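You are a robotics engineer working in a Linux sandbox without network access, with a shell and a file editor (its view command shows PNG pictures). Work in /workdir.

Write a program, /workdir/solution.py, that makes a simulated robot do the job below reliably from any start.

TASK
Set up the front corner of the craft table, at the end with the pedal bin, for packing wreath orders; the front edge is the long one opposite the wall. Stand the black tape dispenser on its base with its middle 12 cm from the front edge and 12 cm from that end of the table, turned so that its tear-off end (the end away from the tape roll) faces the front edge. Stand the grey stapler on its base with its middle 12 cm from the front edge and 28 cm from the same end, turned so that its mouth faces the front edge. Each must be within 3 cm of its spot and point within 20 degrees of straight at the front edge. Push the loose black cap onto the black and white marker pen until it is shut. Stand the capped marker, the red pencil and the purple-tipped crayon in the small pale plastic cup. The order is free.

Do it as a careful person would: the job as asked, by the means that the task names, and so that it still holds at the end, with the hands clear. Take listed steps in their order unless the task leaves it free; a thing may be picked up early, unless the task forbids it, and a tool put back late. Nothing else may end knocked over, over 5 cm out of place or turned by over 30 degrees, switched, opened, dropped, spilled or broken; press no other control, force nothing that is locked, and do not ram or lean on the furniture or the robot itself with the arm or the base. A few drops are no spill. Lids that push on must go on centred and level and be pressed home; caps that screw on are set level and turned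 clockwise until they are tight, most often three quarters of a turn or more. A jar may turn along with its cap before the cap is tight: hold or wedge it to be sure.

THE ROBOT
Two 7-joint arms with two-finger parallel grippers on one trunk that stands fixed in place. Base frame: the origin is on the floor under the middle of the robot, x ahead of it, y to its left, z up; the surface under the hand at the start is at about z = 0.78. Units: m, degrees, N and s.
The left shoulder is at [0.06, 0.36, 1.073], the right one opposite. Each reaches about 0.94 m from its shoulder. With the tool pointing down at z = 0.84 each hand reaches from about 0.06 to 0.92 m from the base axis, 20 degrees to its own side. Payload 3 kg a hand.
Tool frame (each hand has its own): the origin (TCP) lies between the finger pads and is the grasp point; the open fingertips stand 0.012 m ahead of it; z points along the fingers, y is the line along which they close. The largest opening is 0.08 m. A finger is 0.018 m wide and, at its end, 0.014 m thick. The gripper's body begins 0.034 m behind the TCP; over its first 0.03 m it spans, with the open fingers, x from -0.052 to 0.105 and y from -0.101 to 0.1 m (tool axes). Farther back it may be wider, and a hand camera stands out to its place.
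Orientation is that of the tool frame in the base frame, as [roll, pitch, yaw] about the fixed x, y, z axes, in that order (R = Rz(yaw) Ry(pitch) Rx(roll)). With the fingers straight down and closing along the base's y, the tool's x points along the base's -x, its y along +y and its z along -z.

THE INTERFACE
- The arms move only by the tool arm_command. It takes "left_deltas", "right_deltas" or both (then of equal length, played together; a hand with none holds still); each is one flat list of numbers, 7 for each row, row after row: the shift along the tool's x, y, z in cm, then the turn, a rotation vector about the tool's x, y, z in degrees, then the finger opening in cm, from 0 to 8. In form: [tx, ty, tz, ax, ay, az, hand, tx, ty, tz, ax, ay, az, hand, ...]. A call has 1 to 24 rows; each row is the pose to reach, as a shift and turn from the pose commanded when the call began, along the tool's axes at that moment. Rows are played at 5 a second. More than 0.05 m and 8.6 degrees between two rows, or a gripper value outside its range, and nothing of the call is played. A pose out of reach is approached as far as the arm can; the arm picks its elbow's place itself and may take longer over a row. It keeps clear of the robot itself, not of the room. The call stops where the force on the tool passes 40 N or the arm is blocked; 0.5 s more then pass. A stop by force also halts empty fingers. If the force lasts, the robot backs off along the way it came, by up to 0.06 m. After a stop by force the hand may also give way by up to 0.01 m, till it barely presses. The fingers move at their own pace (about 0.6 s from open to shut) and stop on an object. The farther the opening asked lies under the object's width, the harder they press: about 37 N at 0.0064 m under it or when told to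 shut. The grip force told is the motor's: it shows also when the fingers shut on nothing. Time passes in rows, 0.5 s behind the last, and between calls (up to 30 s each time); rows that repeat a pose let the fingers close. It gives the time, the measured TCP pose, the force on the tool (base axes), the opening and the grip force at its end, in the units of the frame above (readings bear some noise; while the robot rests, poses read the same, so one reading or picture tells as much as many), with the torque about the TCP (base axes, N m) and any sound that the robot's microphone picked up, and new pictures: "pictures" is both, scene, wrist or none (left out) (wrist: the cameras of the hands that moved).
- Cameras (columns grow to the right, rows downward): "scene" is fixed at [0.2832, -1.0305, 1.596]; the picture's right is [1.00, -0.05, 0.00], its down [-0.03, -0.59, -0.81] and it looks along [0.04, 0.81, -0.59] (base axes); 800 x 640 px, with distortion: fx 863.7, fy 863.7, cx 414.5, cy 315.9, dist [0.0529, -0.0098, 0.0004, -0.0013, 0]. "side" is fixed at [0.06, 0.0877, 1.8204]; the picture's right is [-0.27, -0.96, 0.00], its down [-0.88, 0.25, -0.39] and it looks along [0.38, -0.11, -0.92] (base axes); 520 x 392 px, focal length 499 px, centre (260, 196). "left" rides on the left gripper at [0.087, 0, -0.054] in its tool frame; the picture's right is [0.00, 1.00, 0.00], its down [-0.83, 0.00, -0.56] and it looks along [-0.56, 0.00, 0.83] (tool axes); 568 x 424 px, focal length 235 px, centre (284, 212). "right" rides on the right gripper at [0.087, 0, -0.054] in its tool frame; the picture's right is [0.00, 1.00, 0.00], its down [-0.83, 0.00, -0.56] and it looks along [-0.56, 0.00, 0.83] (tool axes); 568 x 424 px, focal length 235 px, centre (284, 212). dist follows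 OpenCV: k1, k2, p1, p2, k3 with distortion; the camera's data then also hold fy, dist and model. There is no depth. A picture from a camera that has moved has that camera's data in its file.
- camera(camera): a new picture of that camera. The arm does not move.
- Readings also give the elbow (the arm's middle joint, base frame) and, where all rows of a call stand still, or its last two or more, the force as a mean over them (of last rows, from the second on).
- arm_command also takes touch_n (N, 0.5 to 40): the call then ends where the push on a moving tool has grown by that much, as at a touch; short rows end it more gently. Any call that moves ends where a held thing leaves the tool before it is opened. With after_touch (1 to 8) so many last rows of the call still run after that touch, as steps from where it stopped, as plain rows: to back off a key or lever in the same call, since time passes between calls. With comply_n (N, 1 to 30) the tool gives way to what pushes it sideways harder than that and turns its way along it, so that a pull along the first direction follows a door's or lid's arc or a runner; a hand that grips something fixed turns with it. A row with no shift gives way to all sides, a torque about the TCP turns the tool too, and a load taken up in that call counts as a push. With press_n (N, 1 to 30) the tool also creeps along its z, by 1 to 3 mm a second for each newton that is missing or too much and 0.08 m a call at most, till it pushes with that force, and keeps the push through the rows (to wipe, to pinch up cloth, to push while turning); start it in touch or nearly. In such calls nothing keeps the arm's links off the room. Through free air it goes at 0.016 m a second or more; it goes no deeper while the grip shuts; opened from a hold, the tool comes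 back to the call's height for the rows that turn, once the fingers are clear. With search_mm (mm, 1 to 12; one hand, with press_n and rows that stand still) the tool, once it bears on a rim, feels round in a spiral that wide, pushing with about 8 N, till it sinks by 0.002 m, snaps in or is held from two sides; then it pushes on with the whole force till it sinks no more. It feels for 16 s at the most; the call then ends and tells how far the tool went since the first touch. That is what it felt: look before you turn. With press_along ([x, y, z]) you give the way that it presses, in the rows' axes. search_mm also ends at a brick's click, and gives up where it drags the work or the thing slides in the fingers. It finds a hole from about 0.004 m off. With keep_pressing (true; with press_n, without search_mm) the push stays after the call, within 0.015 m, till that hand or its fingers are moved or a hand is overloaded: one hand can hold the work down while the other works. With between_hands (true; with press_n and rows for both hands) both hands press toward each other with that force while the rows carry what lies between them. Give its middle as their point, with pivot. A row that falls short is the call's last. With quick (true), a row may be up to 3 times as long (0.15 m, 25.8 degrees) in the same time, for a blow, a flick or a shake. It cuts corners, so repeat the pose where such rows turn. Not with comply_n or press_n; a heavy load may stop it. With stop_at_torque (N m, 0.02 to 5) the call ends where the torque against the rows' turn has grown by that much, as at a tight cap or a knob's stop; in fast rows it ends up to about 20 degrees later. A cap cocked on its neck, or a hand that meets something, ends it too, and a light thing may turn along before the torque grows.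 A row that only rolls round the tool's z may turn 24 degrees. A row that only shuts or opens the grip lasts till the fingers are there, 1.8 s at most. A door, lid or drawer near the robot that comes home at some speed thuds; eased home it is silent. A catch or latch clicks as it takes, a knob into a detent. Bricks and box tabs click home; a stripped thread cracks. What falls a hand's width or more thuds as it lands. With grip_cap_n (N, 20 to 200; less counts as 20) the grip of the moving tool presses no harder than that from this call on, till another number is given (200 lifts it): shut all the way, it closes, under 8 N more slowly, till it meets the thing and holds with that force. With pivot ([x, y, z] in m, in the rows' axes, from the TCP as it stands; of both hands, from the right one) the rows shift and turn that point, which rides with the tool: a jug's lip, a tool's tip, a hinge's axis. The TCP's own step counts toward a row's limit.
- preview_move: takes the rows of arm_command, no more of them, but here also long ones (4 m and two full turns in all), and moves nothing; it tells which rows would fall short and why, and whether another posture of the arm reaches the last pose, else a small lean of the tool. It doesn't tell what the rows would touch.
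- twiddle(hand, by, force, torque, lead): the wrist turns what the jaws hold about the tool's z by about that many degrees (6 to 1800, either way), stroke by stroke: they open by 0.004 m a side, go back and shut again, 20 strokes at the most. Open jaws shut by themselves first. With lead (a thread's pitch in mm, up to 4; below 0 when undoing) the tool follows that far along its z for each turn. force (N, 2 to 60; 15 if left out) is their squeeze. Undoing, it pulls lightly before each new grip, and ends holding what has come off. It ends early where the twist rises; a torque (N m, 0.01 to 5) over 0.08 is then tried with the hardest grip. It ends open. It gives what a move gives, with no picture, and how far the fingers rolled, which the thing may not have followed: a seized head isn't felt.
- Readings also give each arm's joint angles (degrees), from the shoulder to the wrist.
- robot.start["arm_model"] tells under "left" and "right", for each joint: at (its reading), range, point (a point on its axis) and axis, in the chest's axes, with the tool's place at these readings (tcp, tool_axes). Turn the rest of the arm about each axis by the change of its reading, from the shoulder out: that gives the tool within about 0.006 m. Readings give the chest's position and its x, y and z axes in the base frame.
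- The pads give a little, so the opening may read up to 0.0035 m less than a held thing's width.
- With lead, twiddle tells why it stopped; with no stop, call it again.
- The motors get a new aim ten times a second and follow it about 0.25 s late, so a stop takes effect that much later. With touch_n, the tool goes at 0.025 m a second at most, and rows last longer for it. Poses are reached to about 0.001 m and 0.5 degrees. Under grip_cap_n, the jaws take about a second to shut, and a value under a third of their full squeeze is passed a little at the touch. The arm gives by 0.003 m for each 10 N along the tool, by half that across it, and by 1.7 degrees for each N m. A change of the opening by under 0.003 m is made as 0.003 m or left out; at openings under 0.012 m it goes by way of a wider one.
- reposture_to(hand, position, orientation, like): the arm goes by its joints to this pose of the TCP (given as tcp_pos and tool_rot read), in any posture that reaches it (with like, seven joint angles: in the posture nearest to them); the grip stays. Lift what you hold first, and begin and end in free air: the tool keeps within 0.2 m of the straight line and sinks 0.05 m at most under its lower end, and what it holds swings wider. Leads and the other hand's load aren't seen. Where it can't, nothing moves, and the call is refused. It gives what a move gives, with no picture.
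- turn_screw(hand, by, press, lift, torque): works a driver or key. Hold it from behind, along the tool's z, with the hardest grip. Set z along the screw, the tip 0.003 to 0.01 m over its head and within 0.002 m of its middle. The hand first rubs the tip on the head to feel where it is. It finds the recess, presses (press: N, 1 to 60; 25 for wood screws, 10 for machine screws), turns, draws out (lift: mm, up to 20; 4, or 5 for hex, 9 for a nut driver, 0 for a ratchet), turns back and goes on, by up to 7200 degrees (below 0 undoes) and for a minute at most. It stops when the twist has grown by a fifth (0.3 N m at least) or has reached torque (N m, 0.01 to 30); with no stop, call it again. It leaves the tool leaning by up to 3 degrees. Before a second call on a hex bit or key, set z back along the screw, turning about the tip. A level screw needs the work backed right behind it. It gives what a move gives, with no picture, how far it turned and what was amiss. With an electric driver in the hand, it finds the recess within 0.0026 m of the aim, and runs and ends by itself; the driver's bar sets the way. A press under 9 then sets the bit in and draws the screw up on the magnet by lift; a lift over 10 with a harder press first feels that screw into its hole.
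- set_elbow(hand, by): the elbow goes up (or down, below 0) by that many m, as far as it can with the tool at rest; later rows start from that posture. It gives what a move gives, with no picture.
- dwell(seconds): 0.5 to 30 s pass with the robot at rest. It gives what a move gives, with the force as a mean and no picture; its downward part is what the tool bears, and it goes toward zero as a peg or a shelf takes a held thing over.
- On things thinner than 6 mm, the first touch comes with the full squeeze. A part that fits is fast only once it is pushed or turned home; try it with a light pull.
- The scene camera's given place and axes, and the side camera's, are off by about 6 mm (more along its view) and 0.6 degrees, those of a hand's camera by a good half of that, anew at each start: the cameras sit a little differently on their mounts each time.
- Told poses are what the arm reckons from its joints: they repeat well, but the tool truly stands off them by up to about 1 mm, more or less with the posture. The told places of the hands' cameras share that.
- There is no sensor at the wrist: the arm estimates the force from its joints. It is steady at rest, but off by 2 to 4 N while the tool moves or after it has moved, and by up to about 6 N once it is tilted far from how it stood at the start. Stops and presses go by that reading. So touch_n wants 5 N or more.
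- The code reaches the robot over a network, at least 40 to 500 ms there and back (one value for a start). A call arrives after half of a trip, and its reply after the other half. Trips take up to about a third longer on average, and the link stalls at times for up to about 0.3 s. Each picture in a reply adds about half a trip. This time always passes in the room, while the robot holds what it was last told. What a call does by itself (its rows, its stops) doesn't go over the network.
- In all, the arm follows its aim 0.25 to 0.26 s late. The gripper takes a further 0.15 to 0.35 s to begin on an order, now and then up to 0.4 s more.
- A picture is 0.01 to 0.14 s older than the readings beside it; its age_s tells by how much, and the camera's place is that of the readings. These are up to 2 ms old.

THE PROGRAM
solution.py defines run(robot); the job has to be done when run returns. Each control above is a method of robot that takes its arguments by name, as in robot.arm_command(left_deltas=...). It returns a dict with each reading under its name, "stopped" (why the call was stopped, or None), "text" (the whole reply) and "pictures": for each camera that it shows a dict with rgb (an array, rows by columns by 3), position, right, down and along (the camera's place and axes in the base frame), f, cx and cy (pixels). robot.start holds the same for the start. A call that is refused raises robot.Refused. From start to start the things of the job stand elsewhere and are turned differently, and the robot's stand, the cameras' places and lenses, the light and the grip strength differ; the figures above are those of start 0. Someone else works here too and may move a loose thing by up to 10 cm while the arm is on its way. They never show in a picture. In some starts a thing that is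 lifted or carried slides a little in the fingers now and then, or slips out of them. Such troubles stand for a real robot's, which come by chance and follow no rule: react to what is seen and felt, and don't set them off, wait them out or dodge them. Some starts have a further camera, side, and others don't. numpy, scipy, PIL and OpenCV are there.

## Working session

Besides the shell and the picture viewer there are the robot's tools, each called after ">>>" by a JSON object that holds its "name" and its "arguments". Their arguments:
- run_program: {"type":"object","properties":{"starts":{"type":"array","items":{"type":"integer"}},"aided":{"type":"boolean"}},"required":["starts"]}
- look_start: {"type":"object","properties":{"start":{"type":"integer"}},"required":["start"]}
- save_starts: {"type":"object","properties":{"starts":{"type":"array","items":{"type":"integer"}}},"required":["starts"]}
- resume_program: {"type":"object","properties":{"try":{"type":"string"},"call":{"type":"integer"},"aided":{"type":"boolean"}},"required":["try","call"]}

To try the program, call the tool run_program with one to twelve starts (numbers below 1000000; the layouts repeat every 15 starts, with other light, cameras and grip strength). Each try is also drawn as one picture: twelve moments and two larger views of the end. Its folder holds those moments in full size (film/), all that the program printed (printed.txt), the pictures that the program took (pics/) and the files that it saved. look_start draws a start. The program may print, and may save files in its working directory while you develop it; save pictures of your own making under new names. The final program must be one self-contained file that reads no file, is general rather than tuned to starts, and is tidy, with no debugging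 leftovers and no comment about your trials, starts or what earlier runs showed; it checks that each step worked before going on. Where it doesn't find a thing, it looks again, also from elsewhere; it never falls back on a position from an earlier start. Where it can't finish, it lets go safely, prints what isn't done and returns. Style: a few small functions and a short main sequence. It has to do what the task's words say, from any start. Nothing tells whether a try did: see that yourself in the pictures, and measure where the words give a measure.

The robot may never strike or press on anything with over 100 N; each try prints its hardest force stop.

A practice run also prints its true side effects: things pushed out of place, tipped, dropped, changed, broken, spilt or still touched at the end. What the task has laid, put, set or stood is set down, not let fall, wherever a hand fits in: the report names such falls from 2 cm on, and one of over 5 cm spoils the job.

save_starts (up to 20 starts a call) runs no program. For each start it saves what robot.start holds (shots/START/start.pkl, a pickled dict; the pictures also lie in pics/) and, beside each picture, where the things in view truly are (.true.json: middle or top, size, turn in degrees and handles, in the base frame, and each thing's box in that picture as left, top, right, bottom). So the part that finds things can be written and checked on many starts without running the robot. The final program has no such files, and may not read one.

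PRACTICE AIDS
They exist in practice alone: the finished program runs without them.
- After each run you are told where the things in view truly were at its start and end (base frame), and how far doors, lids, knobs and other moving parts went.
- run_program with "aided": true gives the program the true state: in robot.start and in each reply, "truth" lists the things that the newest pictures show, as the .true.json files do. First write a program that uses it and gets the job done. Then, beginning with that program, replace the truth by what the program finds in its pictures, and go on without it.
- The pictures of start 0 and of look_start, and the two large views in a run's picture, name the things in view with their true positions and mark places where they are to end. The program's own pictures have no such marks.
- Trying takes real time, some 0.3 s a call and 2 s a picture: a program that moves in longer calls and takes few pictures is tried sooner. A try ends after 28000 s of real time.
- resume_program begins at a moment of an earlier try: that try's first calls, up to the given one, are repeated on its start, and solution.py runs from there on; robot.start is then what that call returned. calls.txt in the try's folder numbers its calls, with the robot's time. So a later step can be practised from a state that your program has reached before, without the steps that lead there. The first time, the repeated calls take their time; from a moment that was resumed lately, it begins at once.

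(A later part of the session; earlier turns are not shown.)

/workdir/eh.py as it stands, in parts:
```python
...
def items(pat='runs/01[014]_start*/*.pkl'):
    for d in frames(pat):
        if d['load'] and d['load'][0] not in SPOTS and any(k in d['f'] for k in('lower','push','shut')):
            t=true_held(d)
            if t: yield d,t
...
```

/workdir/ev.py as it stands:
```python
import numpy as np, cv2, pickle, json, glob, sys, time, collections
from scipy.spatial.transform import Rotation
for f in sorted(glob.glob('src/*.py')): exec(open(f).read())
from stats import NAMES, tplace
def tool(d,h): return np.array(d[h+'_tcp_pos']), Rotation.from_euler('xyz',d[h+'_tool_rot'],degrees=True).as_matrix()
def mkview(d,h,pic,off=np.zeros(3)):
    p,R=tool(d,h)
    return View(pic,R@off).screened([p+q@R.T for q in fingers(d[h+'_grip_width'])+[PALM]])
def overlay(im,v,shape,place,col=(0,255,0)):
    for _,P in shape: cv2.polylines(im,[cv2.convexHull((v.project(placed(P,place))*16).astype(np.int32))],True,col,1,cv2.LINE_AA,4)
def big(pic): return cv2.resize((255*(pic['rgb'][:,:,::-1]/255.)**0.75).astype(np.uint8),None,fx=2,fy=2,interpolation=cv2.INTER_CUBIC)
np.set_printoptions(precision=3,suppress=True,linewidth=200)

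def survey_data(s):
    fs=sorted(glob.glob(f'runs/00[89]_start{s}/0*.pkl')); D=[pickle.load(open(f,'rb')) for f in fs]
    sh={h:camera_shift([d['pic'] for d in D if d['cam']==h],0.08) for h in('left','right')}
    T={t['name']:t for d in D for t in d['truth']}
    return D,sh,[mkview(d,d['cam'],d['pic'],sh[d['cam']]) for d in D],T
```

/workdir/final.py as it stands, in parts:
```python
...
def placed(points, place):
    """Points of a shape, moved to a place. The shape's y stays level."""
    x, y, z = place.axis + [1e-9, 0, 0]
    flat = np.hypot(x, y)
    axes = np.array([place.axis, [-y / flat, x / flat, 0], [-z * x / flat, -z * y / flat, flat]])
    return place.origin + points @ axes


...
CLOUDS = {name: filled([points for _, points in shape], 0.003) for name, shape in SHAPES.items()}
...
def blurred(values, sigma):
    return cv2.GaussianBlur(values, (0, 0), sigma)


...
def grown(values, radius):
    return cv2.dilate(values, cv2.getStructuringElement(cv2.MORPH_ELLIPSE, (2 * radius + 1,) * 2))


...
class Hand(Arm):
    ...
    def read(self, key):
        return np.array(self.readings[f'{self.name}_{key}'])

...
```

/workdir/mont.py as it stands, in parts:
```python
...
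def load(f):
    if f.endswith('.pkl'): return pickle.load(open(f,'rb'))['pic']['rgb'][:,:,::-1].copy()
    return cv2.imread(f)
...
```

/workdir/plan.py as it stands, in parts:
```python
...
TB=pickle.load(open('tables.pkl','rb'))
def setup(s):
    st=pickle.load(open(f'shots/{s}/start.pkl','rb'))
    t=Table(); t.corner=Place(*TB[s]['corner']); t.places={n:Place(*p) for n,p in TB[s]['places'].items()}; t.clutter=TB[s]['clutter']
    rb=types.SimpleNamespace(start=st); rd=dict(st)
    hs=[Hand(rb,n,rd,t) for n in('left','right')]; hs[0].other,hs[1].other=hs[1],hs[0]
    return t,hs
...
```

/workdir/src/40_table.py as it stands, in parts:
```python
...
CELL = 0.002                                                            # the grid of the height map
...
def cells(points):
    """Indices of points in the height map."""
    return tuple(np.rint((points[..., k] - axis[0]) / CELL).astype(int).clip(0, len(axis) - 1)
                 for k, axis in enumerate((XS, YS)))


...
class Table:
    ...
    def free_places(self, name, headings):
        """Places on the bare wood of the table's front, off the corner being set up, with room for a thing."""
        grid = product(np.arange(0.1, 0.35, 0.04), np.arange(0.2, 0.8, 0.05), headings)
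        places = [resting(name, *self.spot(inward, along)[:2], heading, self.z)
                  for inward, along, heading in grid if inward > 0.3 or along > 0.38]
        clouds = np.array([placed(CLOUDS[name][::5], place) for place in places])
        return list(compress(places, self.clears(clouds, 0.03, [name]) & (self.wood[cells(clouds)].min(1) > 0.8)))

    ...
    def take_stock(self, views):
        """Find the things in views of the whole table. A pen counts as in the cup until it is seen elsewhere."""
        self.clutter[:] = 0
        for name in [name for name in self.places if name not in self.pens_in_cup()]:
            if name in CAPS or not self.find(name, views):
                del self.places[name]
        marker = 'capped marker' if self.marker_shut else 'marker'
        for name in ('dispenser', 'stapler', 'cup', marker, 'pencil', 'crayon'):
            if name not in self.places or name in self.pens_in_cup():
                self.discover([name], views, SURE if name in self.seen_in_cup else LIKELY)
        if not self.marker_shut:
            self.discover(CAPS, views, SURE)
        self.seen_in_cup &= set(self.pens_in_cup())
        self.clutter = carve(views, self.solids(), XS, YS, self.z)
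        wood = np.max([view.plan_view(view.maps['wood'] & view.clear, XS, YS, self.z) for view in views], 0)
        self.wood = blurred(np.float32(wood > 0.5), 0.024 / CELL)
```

```bash
cd /workdir; cat src/60* src/90*
```

```text
# ---------------------------------------------------------------- looking round

def look_at(hands, target, yaws, tilt, far):
    """A view of a target from one of some sides. Gives the view and the side."""
    options = [Option(0, hand, [view_pose(target, yaw, tilt, far)]) for hand, yaw in product(hands, yaws)]
    option = approach(options, 0.08)
    return option.hand.look(), option.poses[0][3]


def look_from_side(table, hands, name):
    """Find a thing again from the side, where it shows best which end is its front."""
    if name not in table.places:
        raise Setback(f'the {name} is not to be seen')
    origin, axis = table.places[name]
    view, _ = look_at(hands, origin + 0.03 * UP, azimuth(axis) + np.array([70, 90, 110, 250, 270, 290]), -50, 0.25)
    table.confirm(name, view)
    origin, axis = table.places[name]
    _, table.places[name] = max((view.refine(SHAPES[name], Place(origin, way * axis)) for way in (1, -1)), key=first)


def look_into_cup(table, hands, pens):
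    """Find these pens in the cup, from as many sides as it takes and as can be reached."""
    views, sides = [], []
    for apart in (0, 90, 90, 60):
        yaws = [yaw for yaw in range(0, 360, 30) if all(abs(wrap(yaw - side)) >= apart for side in sides)]
        with suppress(NoRoom):
            view, side = look_at(hands, table.places['cup'].origin + 0.08 * UP, yaws, -34, 0.26)
            sides.append(side)
            if table.find('cup', [view]):
                views.append(view)
            if len(views) > 1:
                pens = [name for name in pens if not table.find_in_cup(name, views)]
        if not pens:
            return


def overview(table, hands, round_number):
    """Views of the table's front part from three places for each hand; each round takes other places."""
    views, wander = [], 0.04 * level(130 * round_number) if round_number else 0
    for hand in hands:
        shots = []
        for x, y in ((0.425, 0.28), (0.565, 0.24), (0.705, 0.2)):
            target = np.array([x, y * hand.side, table.z]) + wander
            approach([Option(0, hand, [view_pose(target, 180, -14, 0.39)])], 0.08)
            shots.append((hand.picture(), hand.frame()))
        if not hand.camera_shift.any():
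            hand.camera_shift = camera_shift([picture for picture, _ in shots], hand.read('grip_width'))
        views += [hand.view(*shot) for shot in shots]
    return views


def feel_table(table, hands):
    """The table's height, by light touches with the fingertips' edges on two bare spots."""
    heights, poses = [], [np.array([*spot + 0.05 * UP, 180, 15]) for spot, _ in table.free_places('cup', [0])]
    with suppress(NoRoom):
        while len(heights) < 2:
            options = [Option(0, hand, [pose, shifted(pose, -0.035 * UP)]) for hand, pose in product(hands, poses)]
            _, hand, (hover, _), *_ = approach(options, 0.03)
            hand.feel(shifted(hover, -0.08 * UP))
            heights.append(hand.pose()[2] - tip_depth(hand.pose()[4]))
            hand.move(hover)
            poses = [pose for pose in poses if np.linalg.norm(pose - hover) > 0.07]
    return min(heights, default=table.z)


def survey(table, hands, round_number):
    """Find all the things; the first time also the table's corner and height."""
    views = overview(table, hands, round_number)
    if table.corner is None:
        table.corner = find_corner(views, table.z)
        table.take_stock(views)
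        table.z = feel_table(table, hands)
        table.corner = find_corner(views, table.z)
    table.take_stock(views)
    pens = [name for name in PENS if name in table.pens_in_cup() or name not in table.places]
    if not table.marker_shut:
        pens.remove('capped marker')
    if pens and 'cup' in table.places:
        look_into_cup(table, hands, pens)
        table.take_stock(views)


# ---------------------------------------------------------------- taking and setting down

# How things are gripped: the TCP's least height over the table, the pitches, and the holds as
# (station along the thing, turn of the tool against it), the preferred ones first.
Grip = namedtuple('Grip', 'height pitches holds')
GRIPS = {
    'dispenser': Grip(0.047, (0, -15, 15), [(-0.012, 0), (-0.012, 180)]),
    'stapler': Grip(0.046, (0, -15, 15), [(-0.005, 0), (-0.005, 180)]),
    'marker': Grip(0.014, (0, 10, 20), [(-0.01, 0), (-0.025, 0), (-0.04, 0)]),
    'cap': Grip(0.038, (0,), [(0, turn) for turn in range(0, 360, 30)]),
    'fallen cap': Grip(0.014, (-20,), [(-0.012, 180)]),
    'capped marker': Grip(0.014, (-10, 0), [(0.045, 0), (0.022, 0), (-0.035, 180)]),
    'crayon': Grip(0, (-10,), [(-0.034, 180), (0.03, 0)]),
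    'pencil': Grip(0, (-10, 0), [(-0.052, 180), (0.052, 0), (-0.025, 180), (0.025, 0)]),
}


def any_grip(name):
    """The grips that will do just to move a thing."""
    height, _, holds = GRIPS[name]
    stations = {0} | {station for station, _ in holds}
    return Grip(height, (0, 10, -10, 20), list(product(stations, (0, 180))) + holds)


def grasp_options(table, hands, name, place, grip, goal=None):
    """Ways to take a thing from a place; with a goal, only those that can also set it down there."""
    def poses(at, station, turn, pitch):
        heading = 0 if name in UPRIGHT else azimuth(at.axis)
        x, y, _ = at.origin + station * level(heading)
        pose = np.array([x, y, table.z + max(grip.height, tip_depth(pitch) + 0.0008), heading + turn, pitch])
        return [shifted(pose, HOVER * UP), pose]
    options = []
    for hand, (rank, hold), (order, pitch) in product(hands, enumerate(grip.holds), enumerate(grip.pitches)):
        cost = 0.5 * order + (0 if name in UPRIGHT else 0.3 * rank)
        later = poses(goal, *hold, pitch) if goal else ()
        options.append(Option(cost, hand, poses(place, *hold, pitch), later))
    return options


def can_take(table, hands, name, place):
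    """Whether one of the hands could take a thing for its job from a place."""
    return bool(ranked(grasp_options(table, hands, name, place, GRIPS[name]), OPENING[name], [name]))


def fetch(table, hands, name, grip, goal=None):
    """Take a thing with the hand that suits best. Gives that hand."""
    def options():
        return grasp_options(table, hands, name, table.places[name], grip, goal)
    _, hand, (hover, pose), *_ = home_in(table, name, options, OPENING[name], [name])
    hand.move(hover, shifted(pose, 0.04 * UP))
    if hand.feel(pose, 8) > 0.004 or abs(hand.grip(0) + 0.001 - WIDTH[name]) > 0.2 * WIDTH[name]:
        hand.grip(OPENING[name])
        hand.move(hover)
        raise Setback(f'the fingers missed the {name}')
    hand.take(name, table.places[name])
    return hand


def landing_options(table, hand, goals):
    """Ways to bring the held thing onto the table at some (cost, place): from just over it, down, and up again."""
    (name, held, points), options = hand.load, []
    for (cost, goal), turn in product(goals, range(0, 360, 30 if name in UPRIGHT else 180)):
        *_, yaw, pitch = pose_holding(*held, *goal, turn + (0 if name in UPRIGHT else azimuth(goal.axis)))
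        pose, askew = pose_with(held.origin, goal.origin, yaw, pitch.clip(-60, 60)), max(0, abs(pitch) - 60)
        pose[2] = table.z - (points @ tool_axes(pose)[2]).min()
        if askew < 40:
            poses = [shifted(pose, height * UP) for height in (CARRY, 0, HOVER)]
            options.append(Option(cost + askew / 10, hand, poses, aim=goal))
    return options


def set_down(table, hand, goals):
    """Set the held thing down on the table at the best of some (cost, place)."""
    name = hand.load.name
    _, _, (_, pose, hover), _, goal = approach(landing_options(table, hand, goals), OPENING[name])
    if hand.feel(shifted(pose, -0.008 * UP)) > CARRY:
        hand.move(hover)
        raise Setback(f'something is in the way of the {name}')
    hand.grip(OPENING[name])
    table.places[name] = goal
    hand.move(hover)
    table.find(name, [hand.look()])


def put_aside(table, hand, takers=()):
    """Set the held thing down near the middle, by preference pointing left and where one of the takers can take it."""
    name, middle = hand.load.name, np.array([0.5, 0.15 * hand.side if hand.other.load else 0])

    def cost(place):
        awkward = takers and not can_take(table, takers, name, place)
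        return 15 * np.linalg.norm(place.origin[:2] - middle) - place.axis[1] + (20 if awkward else 0)
    places = table.free_places(name, (0,) if name in UPRIGHT else (90, 270, 0, 180))
    set_down(table, hand, [(cost(place), place) for place in places])


def move_away(table, hands, names, takers=()):
    """Put aside the first of these things that a hand can take."""
    for name in names:
        if name in GRIPS and name not in table.pens_in_cup():
            with suppress(NoRoom):
                return put_aside(table, fetch(table, hands, name, any_grip(name)), takers)
    raise NoRoom('what is in the way cannot be moved')


def obtain(table, hands, name, takers, goal=None):
    """Take a thing for its job with one of the takers; if need be, first move it or what is in the way."""
    if name not in table.places:
        raise Setback(f'the {name} is not to be seen')
    with suppress(NoRoom):
        return fetch(table, takers, name, GRIPS[name], goal)
    if any(hand.load for hand in hands):
        raise NoRoom(f'no free hand can take the {name}')
    options = grasp_options(table, hands, name, table.places[name], any_grip(name))
    culprits = [other for other in (name, *table.places) if ranked(options, OPENING[name], [name, other])]
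    move_away(table, hands, culprits, takers)
    return fetch(table, takers, name, GRIPS[name], goal)


# ---------------------------------------------------------------- capping the marker

CAP_READY, CAP_NEAR, CAP_HOME = 0.04, 0.008, -0.031     # from the marker's nib to the cap's mouth
CAP_MIDDLE = 0.0525                                     # from the shut marker's middle to the cap's


def stand_cap_up(table, hands):
    """Stand a fallen cap on its mouth, which shows as a pitch-black disc."""
    origin, axis = table.places['fallen cap']
    view, _ = look_at(hands, origin, azimuth(axis) + np.array([-15, 0, 15, 165, 180, 195]), -45, 0.2)
    table.confirm('fallen cap', view)
    origin, axis = table.places['fallen cap']
    near = axis * np.sign(axis @ (view.origin - origin))
    near_end = view.covered([placed(turned((22.5, 5)), Place(origin, near))], 0)
    table.places['fallen cap'] = Place(origin, near if view.maps['void'][near_end].mean() > 100 else -near)
    hand = obtain(table, hands, 'fallen cap', hands)
    hand.load = hand.load._replace(name='cap')
    put_aside(table, hand)


def ready_cap(table, hands, pusher):
    """See to it that the cap stands where the pusher can take it."""
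    if 'fallen cap' in table.places:
        stand_cap_up(table, hands)
    if 'cap' not in table.places or not can_take(table, [pusher], 'cap', table.places['cap']):
        put_aside(table, obtain(table, hands, 'cap', hands), [pusher])


def meeting_pose(hand, point, gap=0):
    """The pose that holds the marker's nib at a point, slanting up to the right, or the cap a gap before it."""
    name, held, _ = hand.load
    way, front = (level(270) + UP) / np.sqrt(2), held.origin + ENDS[name][1] * held.axis
    return pose_holding(front, held.axis, point + gap * way, hand.side * way, 270)


def await_cap(table, holder):
    """Bring the marker beside a low point at which it can meet the cap. Gives that point."""
    options = []
    for inward, y, height in product((0.15, 0.2, 0.25), (0, 0.06, -0.06), (0.14, 0.17, 0.2, 0.28)):
        point = np.array([table.spot(inward, 0)[0], y, table.z + height])
        pose = meeting_pose(holder, point)
        options.append(Option(10 * pose[2], holder, [shifted(pose, [0, 0.14, 0]), pose], aim=point))
    return approach(options, OPENING['marker']).aim


def push_cap_on(holder, pusher, point):
    """One push from where both hands stand ready. Tells whether the cap snapped on."""
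    for hand, gap in ((pusher, CAP_READY), (holder, 0)):
        hand.check_load()
        hand.move(meeting_pose(hand, point, gap))
    ready, near, home = (meeting_pose(pusher, point, gap) for gap in (CAP_READY, CAP_NEAR, CAP_HOME))
    pusher.move(near)
    pusher.heard_snap = False
    pusher.feel(home)
    if not pusher.heard_snap:
        way = pusher.load.place.axis.tolist()
        pusher.play(np.array([pusher.pose()] * 10), press_n=26, search_mm=5, press_along=way)
    if not pusher.heard_snap:
        pusher.move(near, ready)
    return pusher.heard_snap


def shut_marker(table, hands):
    """The left hand holds the marker, the right one pushes the cap on. Gives that hand, which keeps both."""
    holder, pusher = hands
    ready_cap(table, hands, pusher)
    obtain(table, hands, 'marker', [holder])
    point = await_cap(table, holder)
    obtain(table, hands, 'cap', [pusher])
    approach([Option(0, pusher, [meeting_pose(pusher, point, gap) for gap in (CAP_READY, CAP_HOME)])], OPENING['cap'])
    holder.move(meeting_pose(holder, point))
    if not any(push_cap_on(holder, pusher, point) for _ in range(3)):
        for hand in hands:
            hand.move(shifted(hand.pose(), [0, 0.14 * hand.side, 0]))
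        raise Setback('the cap does not snap on')
    table.marker_shut, cap = True, pusher.load_place()
    holder.grip(OPENING['marker'])
    pusher.take('capped marker', Place(cap.origin + CAP_MIDDLE * cap.axis, -cap.axis))
    holder.move(shifted(holder.pose(), -0.06 * holder.frame()[1][:, 2]))
    return pusher


# ---------------------------------------------------------------- filling the cup

def widest_gap(table, radius, slant, yaw):
    """Where on the cup's floor a pen that comes down along a slant has most room, and how much.

    The pen may be a little off toward or away from yaw. Other pens give way to it, but the rim does not.
    """
    cup, heights = table.places['cup'].origin, np.linspace(CUP_FLOOR[0], 0.13, 23)[:, None]
    rings = [size * level(turn) for size in (0.008, 0.014, 0.017) for turn in range(0, 360, 15)]
    spots, errors = cup + np.array([[0, 0, 0], *rings]), np.reshape([0, -0.006, 0.006], (3, 1, 1, 1)) * level(yaw)
    lines = spots[:, None] + 0.03 * UP + (heights - 0.03) * slant + errors
    off, at_rim = np.linalg.norm((lines - cup)[..., :2], axis=-1), abs(heights - CUP_RIM[0]).argmin()
    gaps = [CUP_FLOOR[1] + 0.003 - off[..., 0], CUP_RIM[1] - off[..., at_rim]]
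    for name in table.pens_in_cup():
        origin, axis = table.places[name]
        nearest = origin + np.clip((lines - origin) @ axis, *ENDS[name])[..., None] * axis
        gaps.append(np.linalg.norm(lines - nearest, axis=-1).min(-1) - WIDTH[name] / 2)
    room = np.min(gaps, 0) - radius
    room = np.where(gaps[1][0] > radius + 0.003, (room[0] + room.min(0)) / 2, -1)
    return lines[0, room.argmax(), 0], room.max()


def cup_options(table, hand, name, held):
    """Ways to stand a held pen in the cup: from a look beside the cup, over it, and down into it."""
    top, foot = sorted((held.origin + end * held.axis for end in ENDS[name]), key=np.linalg.norm)
    options = []
    for yaw, lean in product(range(0, 360, 15), (-15, -8, 0, 8, 15)):
        slant = UP + np.tan(np.radians(lean)) * level(yaw)
        spot, room = widest_gap(table, WIDTH[name] / 2, slant, yaw)
        pose = pose_holding(foot, top - foot, spot, slant, yaw)
        if room > -0.003 and abs(pose[4]) < 95:
            inward = (table.places['cup'].origin - spot - 0.06 * slant) * [0.5, 0.5, 0]
            over, (_, aside, back) = shifted(pose, 0.085 * slant + inward), -tool_axes(pose).T
            beside = shifted(over * [1, 1, 1, 1, 0.7], 0.1 * back * [1, 1, 0])
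            cost = -400 * min(room, 0.006)
            if name == 'capped marker':     # leaning to the right, it leaves most room for the other pens
                cost += 6 * slant[1]
            options += [Option(cost, hand, [shifted(beside, way * aside), over, pose]) for way in (0.08, -0.08)]
    return options


def lower_into_cup(table, hand):
    """Stand the held pen on the cup's floor and let it go."""
    name = hand.load.name

    def options():
        if abs(hand.load.place.axis[2]) > 0.7:      # a pen that lies behind the fingers is seen too slantwise
            hand.check_load()
        return cup_options(table, hand, name, hand.load.place)
    beside, over, pose = home_in(table, 'cup', options, WIDTH[name] + 0.008).poses
    hand.move(beside, over, (3 * over + pose) / 4)
    short, cup = hand.feel(pose + (pose - over) / 8), table.places['cup']
    table.find('cup', [hand.look()])
    if short > 0.022 or distance(table.places['cup'], cup) > 0.02:
        hand.move(over, beside)
        raise Setback(f'the {name} does not reach the bottom of the cup')
    table.places[name] = hand.load_place()
    hand.grip(WIDTH[name] + 0.01)
    hand.move(over)         # upward, as the pen may tip behind a pad


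def fetch_pen(table, hands, name):
    """Take a pen with a hand that can stand it in the cup. Gives that hand."""
    station, turn = GRIPS[name].holds[0]
    held = Place(np.array([-abs(station), 0, 0.009]), level(turn))
    takers = [hand for hand in hands if ranked(cup_options(table, hand, name, held), WIDTH[name] + 0.008)]
    return obtain(table, hands, name, takers)


# ---------------------------------------------------------------- the jobs

def stand_on_spot(table, hands, name):
    """Stand the dispenser or the stapler on its spot, and look whether it stands there."""
    goal = table.goal(name)
    for other in table.things_at(name, goal):
        move_away(table, hands, [other])
    look_from_side(table, hands, name)
    hand = obtain(table, hands, name, hands, goal)
    set_down(table, hand, [(0, goal)])
    look_from_side(table, hands, name)
    if not table.is_done(name):
        raise Setback(f'the {name} is off its spot')


def stand_in_cup(table, hands, name):
    """Stand a pen in the cup, the marker with its cap on, and look whether it stands there."""
    if 'cup' not in table.places:
        raise Setback('the cup is not to be seen')
    needs_cap = name == 'capped marker' and not table.marker_shut
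    hand = shut_marker(table, hands) if needs_cap else fetch_pen(table, hands, name)
    lower_into_cup(table, hand)
    look_into_cup(table, hands, table.pens_in_cup())
    if name not in table.seen_in_cup:
        raise Setback(f'the {name} is not to be seen in the cup')


JOBS = {'capped marker': stand_in_cup, 'dispenser': stand_on_spot, 'stapler': stand_on_spot,
        'crayon': stand_in_cup, 'pencil': stand_in_cup}
ROUNDS, TRIES = 24, 6       # surveys in all, and tries at one job


def open_jobs(table, failures):
    """What is left to do. A job that keeps failing waits for the others; the tall pencil goes in last."""
    names = [name for name in JOBS if not table.is_done(name) and failures[name] < TRIES]
    return sorted(names, key=lambda name: (name == 'pencil', failures[name] // 2))


def let_go(table, hands):
    """Set down whatever is still held, and take the hands out of the way."""
    for hand in hands[::-1]:
        if hand.load:
            put_aside(table, hand)
    for hand in hands:
        hand.park()


def let_go_here(table, hand):
    """The last resort: lower what is held straight down and open the fingers."""
    hand.feel(shifted(hand.pose(), (table.z - hand.pose()[2]) * UP))
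    hand.grip(OPENING[hand.load.name])
    hand.move(shifted(hand.pose(), 0.15 * UP))


def work(table, hands, troubles):
    """Survey and do the open jobs, round after round, until a survey finds nothing left to do."""
    failures = Counter()
    for round_number in range(ROUNDS):
        name = None
        try:
            if round_number:
                let_go(table, hands)
            survey(table, hands, round_number)
            names = open_jobs(table, failures)
            if not names:
                return
            for name in names:
                JOBS[name](table, hands, name)
        except troubles as trouble:
            print(f'Setback: {trouble}')
            failures[name] += 1


def finish(table, hands, troubles):
    """Leave the hands empty and clear."""
    with suppress(*troubles):
        let_go(table, hands)
    for hand in hands:
        if hand.load:
            with suppress(*troubles):
                let_go_here(table, hand)


def report(table):
    for name in JOBS:
        if not table.is_done(name):
            print(f'Not done: the {name} is not in its place.')
        elif name in PENS and name not in table.seen_in_cup:
            print(f'Not confirmed: the {name} was stood in the cup but is not to be seen there.')
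        else:
            print(f'Done: the {name} is in its place.')


def run(robot):
    table, readings, troubles = Table(), dict(robot.start), (Setback, robot.Refused)
    hands = left, right = [Hand(robot, name, readings, table) for name in ('left', 'right')]
    left.other, right.other = right, left
    work(table, hands, troubles)
    finish(table, hands, troubles)
    report(table)
```

```bash
cd /workdir; cat ewoodmap.py; echo ------; cat plan.py; echo ------; cat mock.py; echo -----; cat build.sh; echo ----; cat mockcap.py
```

```text
from ev import *
import os
runs=sorted(glob.glob('runs/032_*')+glob.glob('runs/039_*')+glob.glob('runs/040_*'))[int(sys.argv[1])::2]; W={}
for d in runs:
    D=[pickle.load(open(f,'rb')) for f in sorted(glob.glob(d+'/0*.pkl'))[:7]]; last=D[6]; D=D[:6]
    sh={h:camera_shift([x['pic'] for x in D if x['cam']==h],0.08) for h in('left','right')}
    V=[mkview(x,x['cam'],x['pic'],sh[x['cam']]) for x in D]; t=Table(); t.corner=find_corner(V,.78); t.take_stock(V); s=int(d.split('start')[1]); W[s%15]=t.wood.astype(np.float16)
    F={n:t.free_places(n,(90,270,0,180) if n not in UPRIGHT else (0,)) for n in('cup','fallen cap','marker','pencil','dispenser')}
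    rel=np.array([p.origin-t.corner.origin for n in F for p in F[n]]); w=t.wood.copy(); t.wood[:]=1
    print(s,len(t.places),[len(v) for v in F.values()],'without map',[len(t.free_places(n,(90,270,0,180) if n not in UPRIGHT else (0,))) for n in F],'max inward at along>.48:',rel[rel[:,1]>.48,0].max().round(2),flush=True)
pickle.dump(W,open(f'wood{sys.argv[1]}.pkl','wb'))
------
from ev import *
import types,copy
TB=pickle.load(open('tables.pkl','rb'))
def setup(s):
    st=pickle.load(open(f'shots/{s}/start.pkl','rb'))
    t=Table(); t.corner=Place(*TB[s]['corner']); t.places={n:Place(*p) for n,p in TB[s]['places'].items()}; t.clutter=TB[s]['clutter']
    rb=types.SimpleNamespace(start=st); rd=dict(st)
    hs=[Hand(rb,n,rd,t) for n in('left','right')]; hs[0].other,hs[1].other=hs[1],hs[0]
    return t,hs
def best(t,hs,n,**w):
    r=ranked(grasp_options(t,hs,n,**w),GRIPS[n].opening,[n])
    return ' '.join(h.name[0]+(':%.1f'%max(sc for sc,o in r if o.hand is h) if any(o.hand is h for _,o in r) else ':---') for h in hs)
if __name__=='__main__':
  for s in range(15):
    t,hs=setup(s)
    print(s,' | '.join(f"{n[:4]} "+best(t,hs,n,**(dict(goal=t.goal(n)) if n in SPOTS else {})) for n in('dispenser','stapler','marker','cap','crayon','pencil')))
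    for n in SPOTS: t.places[n]=t.goal(n)
    print('     after:',' | '.join(f"{n[:4]} "+best(t,hs,n) for n in('marker','cap','crayon','pencil')))
------
# kinematic mock: python3 mock.py first last seed spread [order]
import sys
from plan import *
class Refused(Exception): pass
class Mock:
    Refused=Refused
    def __init__(s,t,hs): s.t,s.hs,s.rd=t,{h.name:h for h in hs},hs[0].readings; s.high={}; s.n=0
    def poses(s,h,rows):
        tcp,ax=h.frame(); r=np.reshape(rows,(-1,7)); P=tcp+r[:,:3]/100@ax.T; R=ax@Rotation.from_rotvec(r[:,3:6],degrees=True).as_matrix()
        return np.array([[*p,azimuth(a[:,1])+90,np.degrees(np.arctan2(a[2,0],-a[2,2]))] for p,a in zip(P,R)]),r[-1,6]/100
    def put(s,h,pose):
        s.rd[h.name+'_tcp_pos']=pose[:3]; s.rd[h.name+'_tool_rot']=[180,-pose[4],pose[3]]; s.rd[h.name+'_joint angles']=np.zeros(7)
    def preview_move(s,**k):
        (key,rows),=k.items(); h=s.hs[key.split('_')[0]]
        return dict(text='every row is in reach' if h.solve(s.poses(h,rows)[0])[1].min()>-1 else 'no')
    def arm_command(s,**k):
        key=[a for a in k if a.endswith('deltas')][0]; h=s.hs[key.split('_')[0]]; P,o=s.poses(h,k[key]); s.put(h,P[-1])
        if h.load: s.high[h.load.name]=max(s.high.get(h.load.name,0),round(float((P[:,2]+(h.load.points@tool_axes(P)[:,2].T).min(0)).max()-.78),2))
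        if o: s.rd[h.name+'_grip_width']=o
        elif not h.load: s.rd[h.name+'_grip_width']=WIDTH[min(s.t.places,key=lambda n:np.linalg.norm(placed(CLOUDS[n],s.t.places[n])-P[-1,:3],axis=1).min())]
        return dict(stopped=None,text='snap')
    def reposture_to(s,hand,position,orientation,like):
        s.rd[hand+'_tcp_pos']=position; s.rd[hand+'_tool_rot']=orientation; s.rd[hand+'_joint angles']=np.zeros(7)
        if s.hs[hand].load: s.high['unwound']=s.hs[hand].load.name
        return {}
import ev
G=ev.__dict__
Hand.check_load=lambda s:None; Hand.look=lambda s:None; Table.find=lambda s,n,v:True
G['look_from_side']=lambda t,hs,n: G['look_at'](hs,t.places[n].origin+.03*UP,azimuth(t.places[n].axis)+np.array([70,90,110,250,270,290]),-50,.25)
def fic(t,n,v):
    cup=t.places['cup']; p=t.places[n]; end=int(p.axis[2]<0); up=p.axis*(-1)**end; d=(p.origin-cup.origin+up*.1)[:2]; d/=np.linalg.norm(d)
    if n=='capped marker': t.places[n]=in_cup(n,cup,np.r_[-d,d],end)
    t.seen_in_cup.add(n); return True
Table.find_in_cup=fic
def trial(s,seed,spread,order):
    t,hs=setup(s); rb=Mock(t,hs); rng=np.random.default_rng(seed*100+s); moved=''
    for h in hs: h.robot=rb
    if spread:
        for n in rng.choice(list(t.places),2,replace=False):
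            for _ in range(50):
                p=t.places[n]; q=Place(p.origin+level(rng.uniform(0,360))*rng.uniform(.03,spread),Rotation.from_rotvec(UP*rng.normal(0,.4)).apply(p.axis))
                if t.clears(placed(CLOUDS[n],q),.012,[n]) and t.off_edges(placed(CLOUDS[n],q)).min()>0: t.places[n]=q; moved+=n+' '; break
    out=[]; todo=list(order); fails=0
    while todo and fails<5:
        n=todo.pop(0)
        try: G['JOBS'][n](t,hs,n)
        except Setback as e:
            out.append(f'{n}: {e} @'+'/'.join(f.name for f in traceback.extract_tb(e.__traceback__)[2:4])); todo.insert(1,n); fails+=1
            for h in hs:
                if h.load:
                    try: G['put_aside'](t,h)
                    except Setback: out.append('STUCK'); fails=9
        if not todo: todo=[n for n in order if not t.is_done(n)]
    print(s,moved,'OK' if not todo else 'FAIL',' '.join(f'{k[:4]} {v}' for k,v in rb.high.items()),rb.aside if hasattr(rb,'aside') else '',list(dict.fromkeys(out)),flush=True)
    return t,hs
import traceback
_pa=G['put_aside']
def pa(t,h,*a): h.robot.aside=getattr(h.robot,'aside',[])+[h.load.name]; _pa(t,h,*a)
G['put_aside']=pa
if __name__=='__main__':
    a=sys.argv; order=list(JOBS)
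    if len(a)>5: order=[order[int(k)] for k in a[5]]
    for s in range(int(a[1]),int(a[2])+1): trial(s,int(a[3]),float(a[4]),order)
-----
#!/bin/bash
cd /workdir; cat src/*.py > final.py
if [ "$1" = final ]; then cp final.py solution.py; else cat final.py dev.py $1 > solution.py; fi
python3 -m py_compile solution.py && wc -l final.py
----
# fallen cap at random places: python3 mockcap.py first last seed
from mock import *
def scu(table,hands):
    origin,axis=table.places['fallen cap']
    G['look_at'](hands,origin,azimuth(axis)+np.array([-15,0,15,165,180,195]),-45,0.2)
    hand=G['obtain'](table,hands,'fallen cap',hands); hand.load=hand.load._replace(name='cap'); G['put_aside'](table,hand)
src=open('src/60_steps.py').read(); src=src[src.index('def stand_cap_up'):src.index('def ready_cap')]
import re
src=re.sub(r"    near = .*\n    near_end = .*\n    table.places\['fallen cap'\] = .*\n",'',src); exec(src,G)
a=sys.argv
for s in range(int(a[1]),int(a[2])+1):
  for k in range(int(a[4])):
    t,hs=setup(s); rb=Mock(t,hs); rng=np.random.default_rng(int(a[3])*1000+s*10+k)
    for h in hs: h.robot=rb
    c=t.places.pop('cap')
    while True:
        q=resting('fallen cap',*t.spot(rng.uniform(.04,.35),rng.uniform(.05,.6))[:2],rng.uniform(0,360),.78)
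        if t.clears(placed(CLOUDS['fallen cap'],q),.003): break
    t.places['fallen cap']=q; out=[]; t0=time.time()
    for _ in range(3):
        try: G['ready_cap'](t,hs,hs[1]); break
        except Setback as e:
            out.append('/'.join(f.name for f in traceback.extract_tb(e.__traceback__)[2:5]))
            for h in hs:
                if h.load:
                    try: G['put_aside'](t,h)
                    except Setback: out.append('STUCK')
    print(s,q.origin[:2].round(2),round(azimuth(q.axis)),'OK' if len(out)<3 else 'FAIL',getattr(rb,'aside',''),list(dict.fromkeys(out)),round(time.time()-t0),flush=True)
```

```bash
cd /workdir; cat > ewv.py <<'E'
from plan import *
W={**pickle.load(open('wood0.pkl','rb')),**pickle.load(open('wood1.pkl','rb'))}
print(sorted(W))
ims=[]
for s in sorted(W):
    t,hs=setup(s); t.wood=np.float32(W[s])
    im=np.dstack([np.uint8(255*t.wood)]*3).copy()
    im[(t.wood>0.8)]=(150,200,240)
    for n,p in t.places.items():
        im[cells(placed(CLOUDS[n],p))]=(0,0,0)
    for p in t.free_places('cup',[0]):
        i,j=cells(p.origin); cv2.circle(im,(int(j),int(i)),3,(0,0,255),-1)
    for p in t.free_places('dispenser',[90,0]):
        i,j=cells(p.origin); cv2.circle(im,(int(j),int(i)),5,(255,0,0),1)
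    ims.append(im[150:550,220:700][::-1,::-1])
while len(ims)%4: ims.append(ims[0]*0)
cv2.imwrite('v/a.png',np.vstack([np.hstack(ims[k:k+4]) for k in range(0,len(ims),4)]))
E
OMP_NUM_THREADS=1 python3 ewv.py
```

```text
[0, 1, 2, 3, 4, 5, 6, 7, 8, 9, 10, 11, 12, 13, 14]
```

View /workdir/v/a.png

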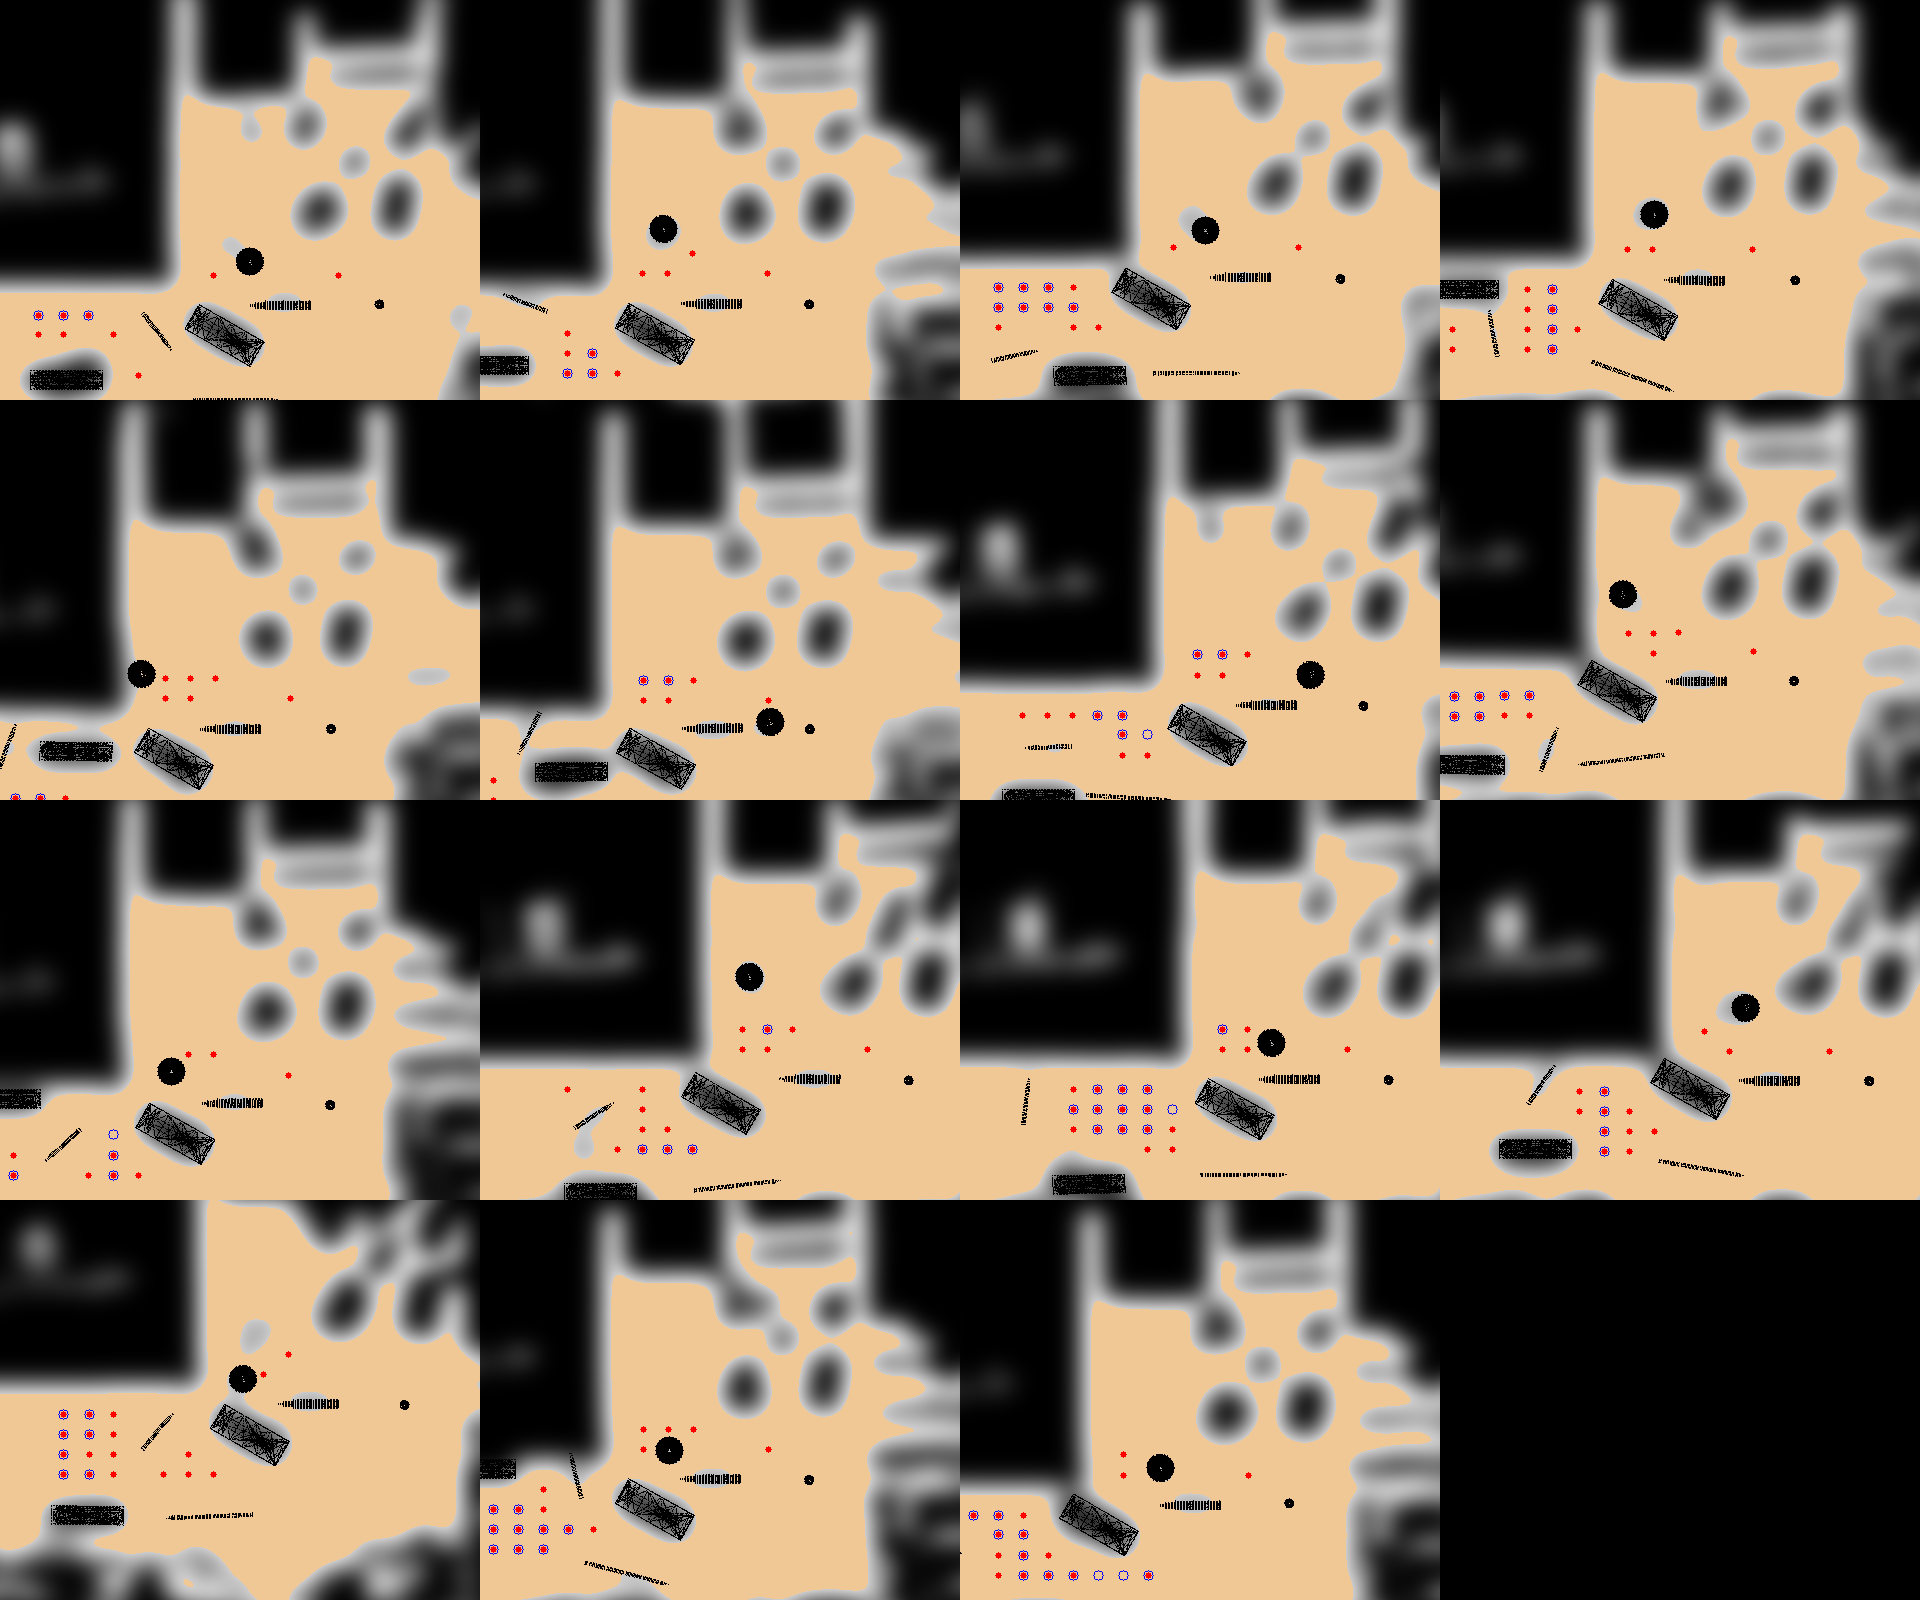

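```bash
cd /workdir; python3 - <<'E'
p='src/40_table.py'; s=open(p).read()
s=s.replace("""        self.wood = blurred(np.float32(wood > 0.5), 0.024 / CELL)
""","""        wood = np.uint8(blurred(np.float32(wood > 0.5), 4) > 0.5)
        self.wood = grown(1 - grown(wood, 22), 32) == 0     # gaps that things make are closed; the mat stays out
""")
s=s.replace("(self.wood[cells(clouds)].min(1) > 0.8)","self.wood[cells(clouds)].all(1)")
open(p,'w').write(s)
p='plan.py'; s=open(p).read()
s=s.replace("t.clutter=TB[s]['clutter']\n","t.clutter=TB[s]['clutter']; t.wood=WOOD[s]>.5\n").replace("def setup(s):","WOOD={**pickle.load(open('wood0.pkl','rb')),**pickle.load(open('wood1.pkl','rb'))}\ndef setup(s):")
open(p,'w').write(s)
E
export OMP_NUM_THREADS=1; time (python3 ewoodmap.py 0 > e0.txt & python3 ewoodmap.py 1 > e1.txt; wait); cat e0.txt e1.txt; python3 ewv.py
```

```text
2014 7 [10, 47, 29, 28, 16] without map [23, 91, 61, 50, 30] max inward at along>.48: 0.14
2047 7 [13, 79, 50, 36, 22] without map [26, 135, 101, 90, 77] max inward at along>.48: 0.34
2053 7 [21, 75, 50, 44, 42] without map [24, 95, 63, 58, 50] max inward at along>.48: 0.34
2068 7 [21, 77, 51, 44, 42] without map [28, 108, 70, 66, 56] max inward at along>.48: 0.34
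2083 7 [21, 76, 48, 42, 48] without map [25, 108, 69, 66, 56] max inward at along>.48: 0.34
2093 7 [14, 57, 41, 18, 37] without map [27, 103, 71, 47, 59] max inward at along>.48: 0.22
69 7 [14, 80, 53, 26, 54] without map [31, 150, 111, 82, 128] max inward at along>.48: 0.34
71 7 [15, 68, 34, 34, 39] without map [27, 118, 77, 79, 95] max inward at along>.48: 0.34
73 7 [21, 75, 49, 44, 42] without map [25, 98, 65, 58, 50] max inward at along>.48: 0.34
72 7 [20, 82, 46, 36, 36] without map [38, 147, 102, 86, 81] max inward at along>.48: 0.26
76 7 [13, 70, 47, 28, 36] without map [27, 127, 91, 82, 76] max inward at along>.48: 0.34
78 7 [16, 70, 40, 26, 28] without map [33, 134, 96, 82, 78] max inward at along>.48: 0.34
80 7 [12, 69, 50, 32, 26] without map [28, 129, 98, 82, 68] max inward at along>.48: 0.34
82 7 [13, 80, 45, 36, 23] without map [26, 138, 103, 87, 79] max inward at along>.48: 0.34
2025 7 [14, 63, 28, 21, 13] without map [32, 134, 100, 64, 66] max inward at along>.48: 0.34
2052 7 [21, 84, 49, 40, 34] without map [38, 147, 105, 82, 70] max inward at along>.48: 0.26
2057 7 [16, 73, 40, 32, 48] without map [33, 139, 103, 88, 132] max inward at along>.48: 0.34
2079 7 [16, 93, 51, 25, 62] without map [33, 157, 111, 79, 139] max inward at along>.48: 0.34
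2089 7 [11, 46, 29, 27, 4] without map [24, 96, 63, 49, 14] max inward at along>.48: 0.14
66 7 [14, 80, 52, 26, 47] without map [34, 156, 132, 104, 127] max inward at along>.48: 0.34
70 7 [21, 99, 63, 56, 62] without map [39, 170, 140, 125, 140] max inward at along>.48: 0.34
72 7 [20, 77, 46, 28, 34] without map [38, 143, 104, 88, 78] max inward at along>.48: 0.22
74 7 [20, 81, 43, 30, 70] without map [37, 145, 103, 86, 150] max inward at along>.48: 0.34
75 7 [15, 63, 28, 16, 16] without map [33, 134, 101, 74, 72] max inward at along>.48: 0.34
77 7 [17, 71, 39, 34, 48] without map [34, 137, 101, 92, 132] max inward at along>.48: 0.34
79 7 [11, 46, 29, 26, 10] without map [24, 93, 63, 48, 22] max inward at along>.48: 0.14
81 7 [14, 84, 52, 26, 47] without map [34, 158, 132, 104, 126] max inward at along>.48: 0.34
83 7 [14, 57, 34, 19, 38] without map [27, 103, 64, 49, 60] max inward at along>.48: 0.22
[0, 1, 2, 3, 4, 5, 6, 7, 8, 9, 10, 11, 12, 13, 14]
real	6m34.756s
user	12m51.810s
sys	0m3.613s
```

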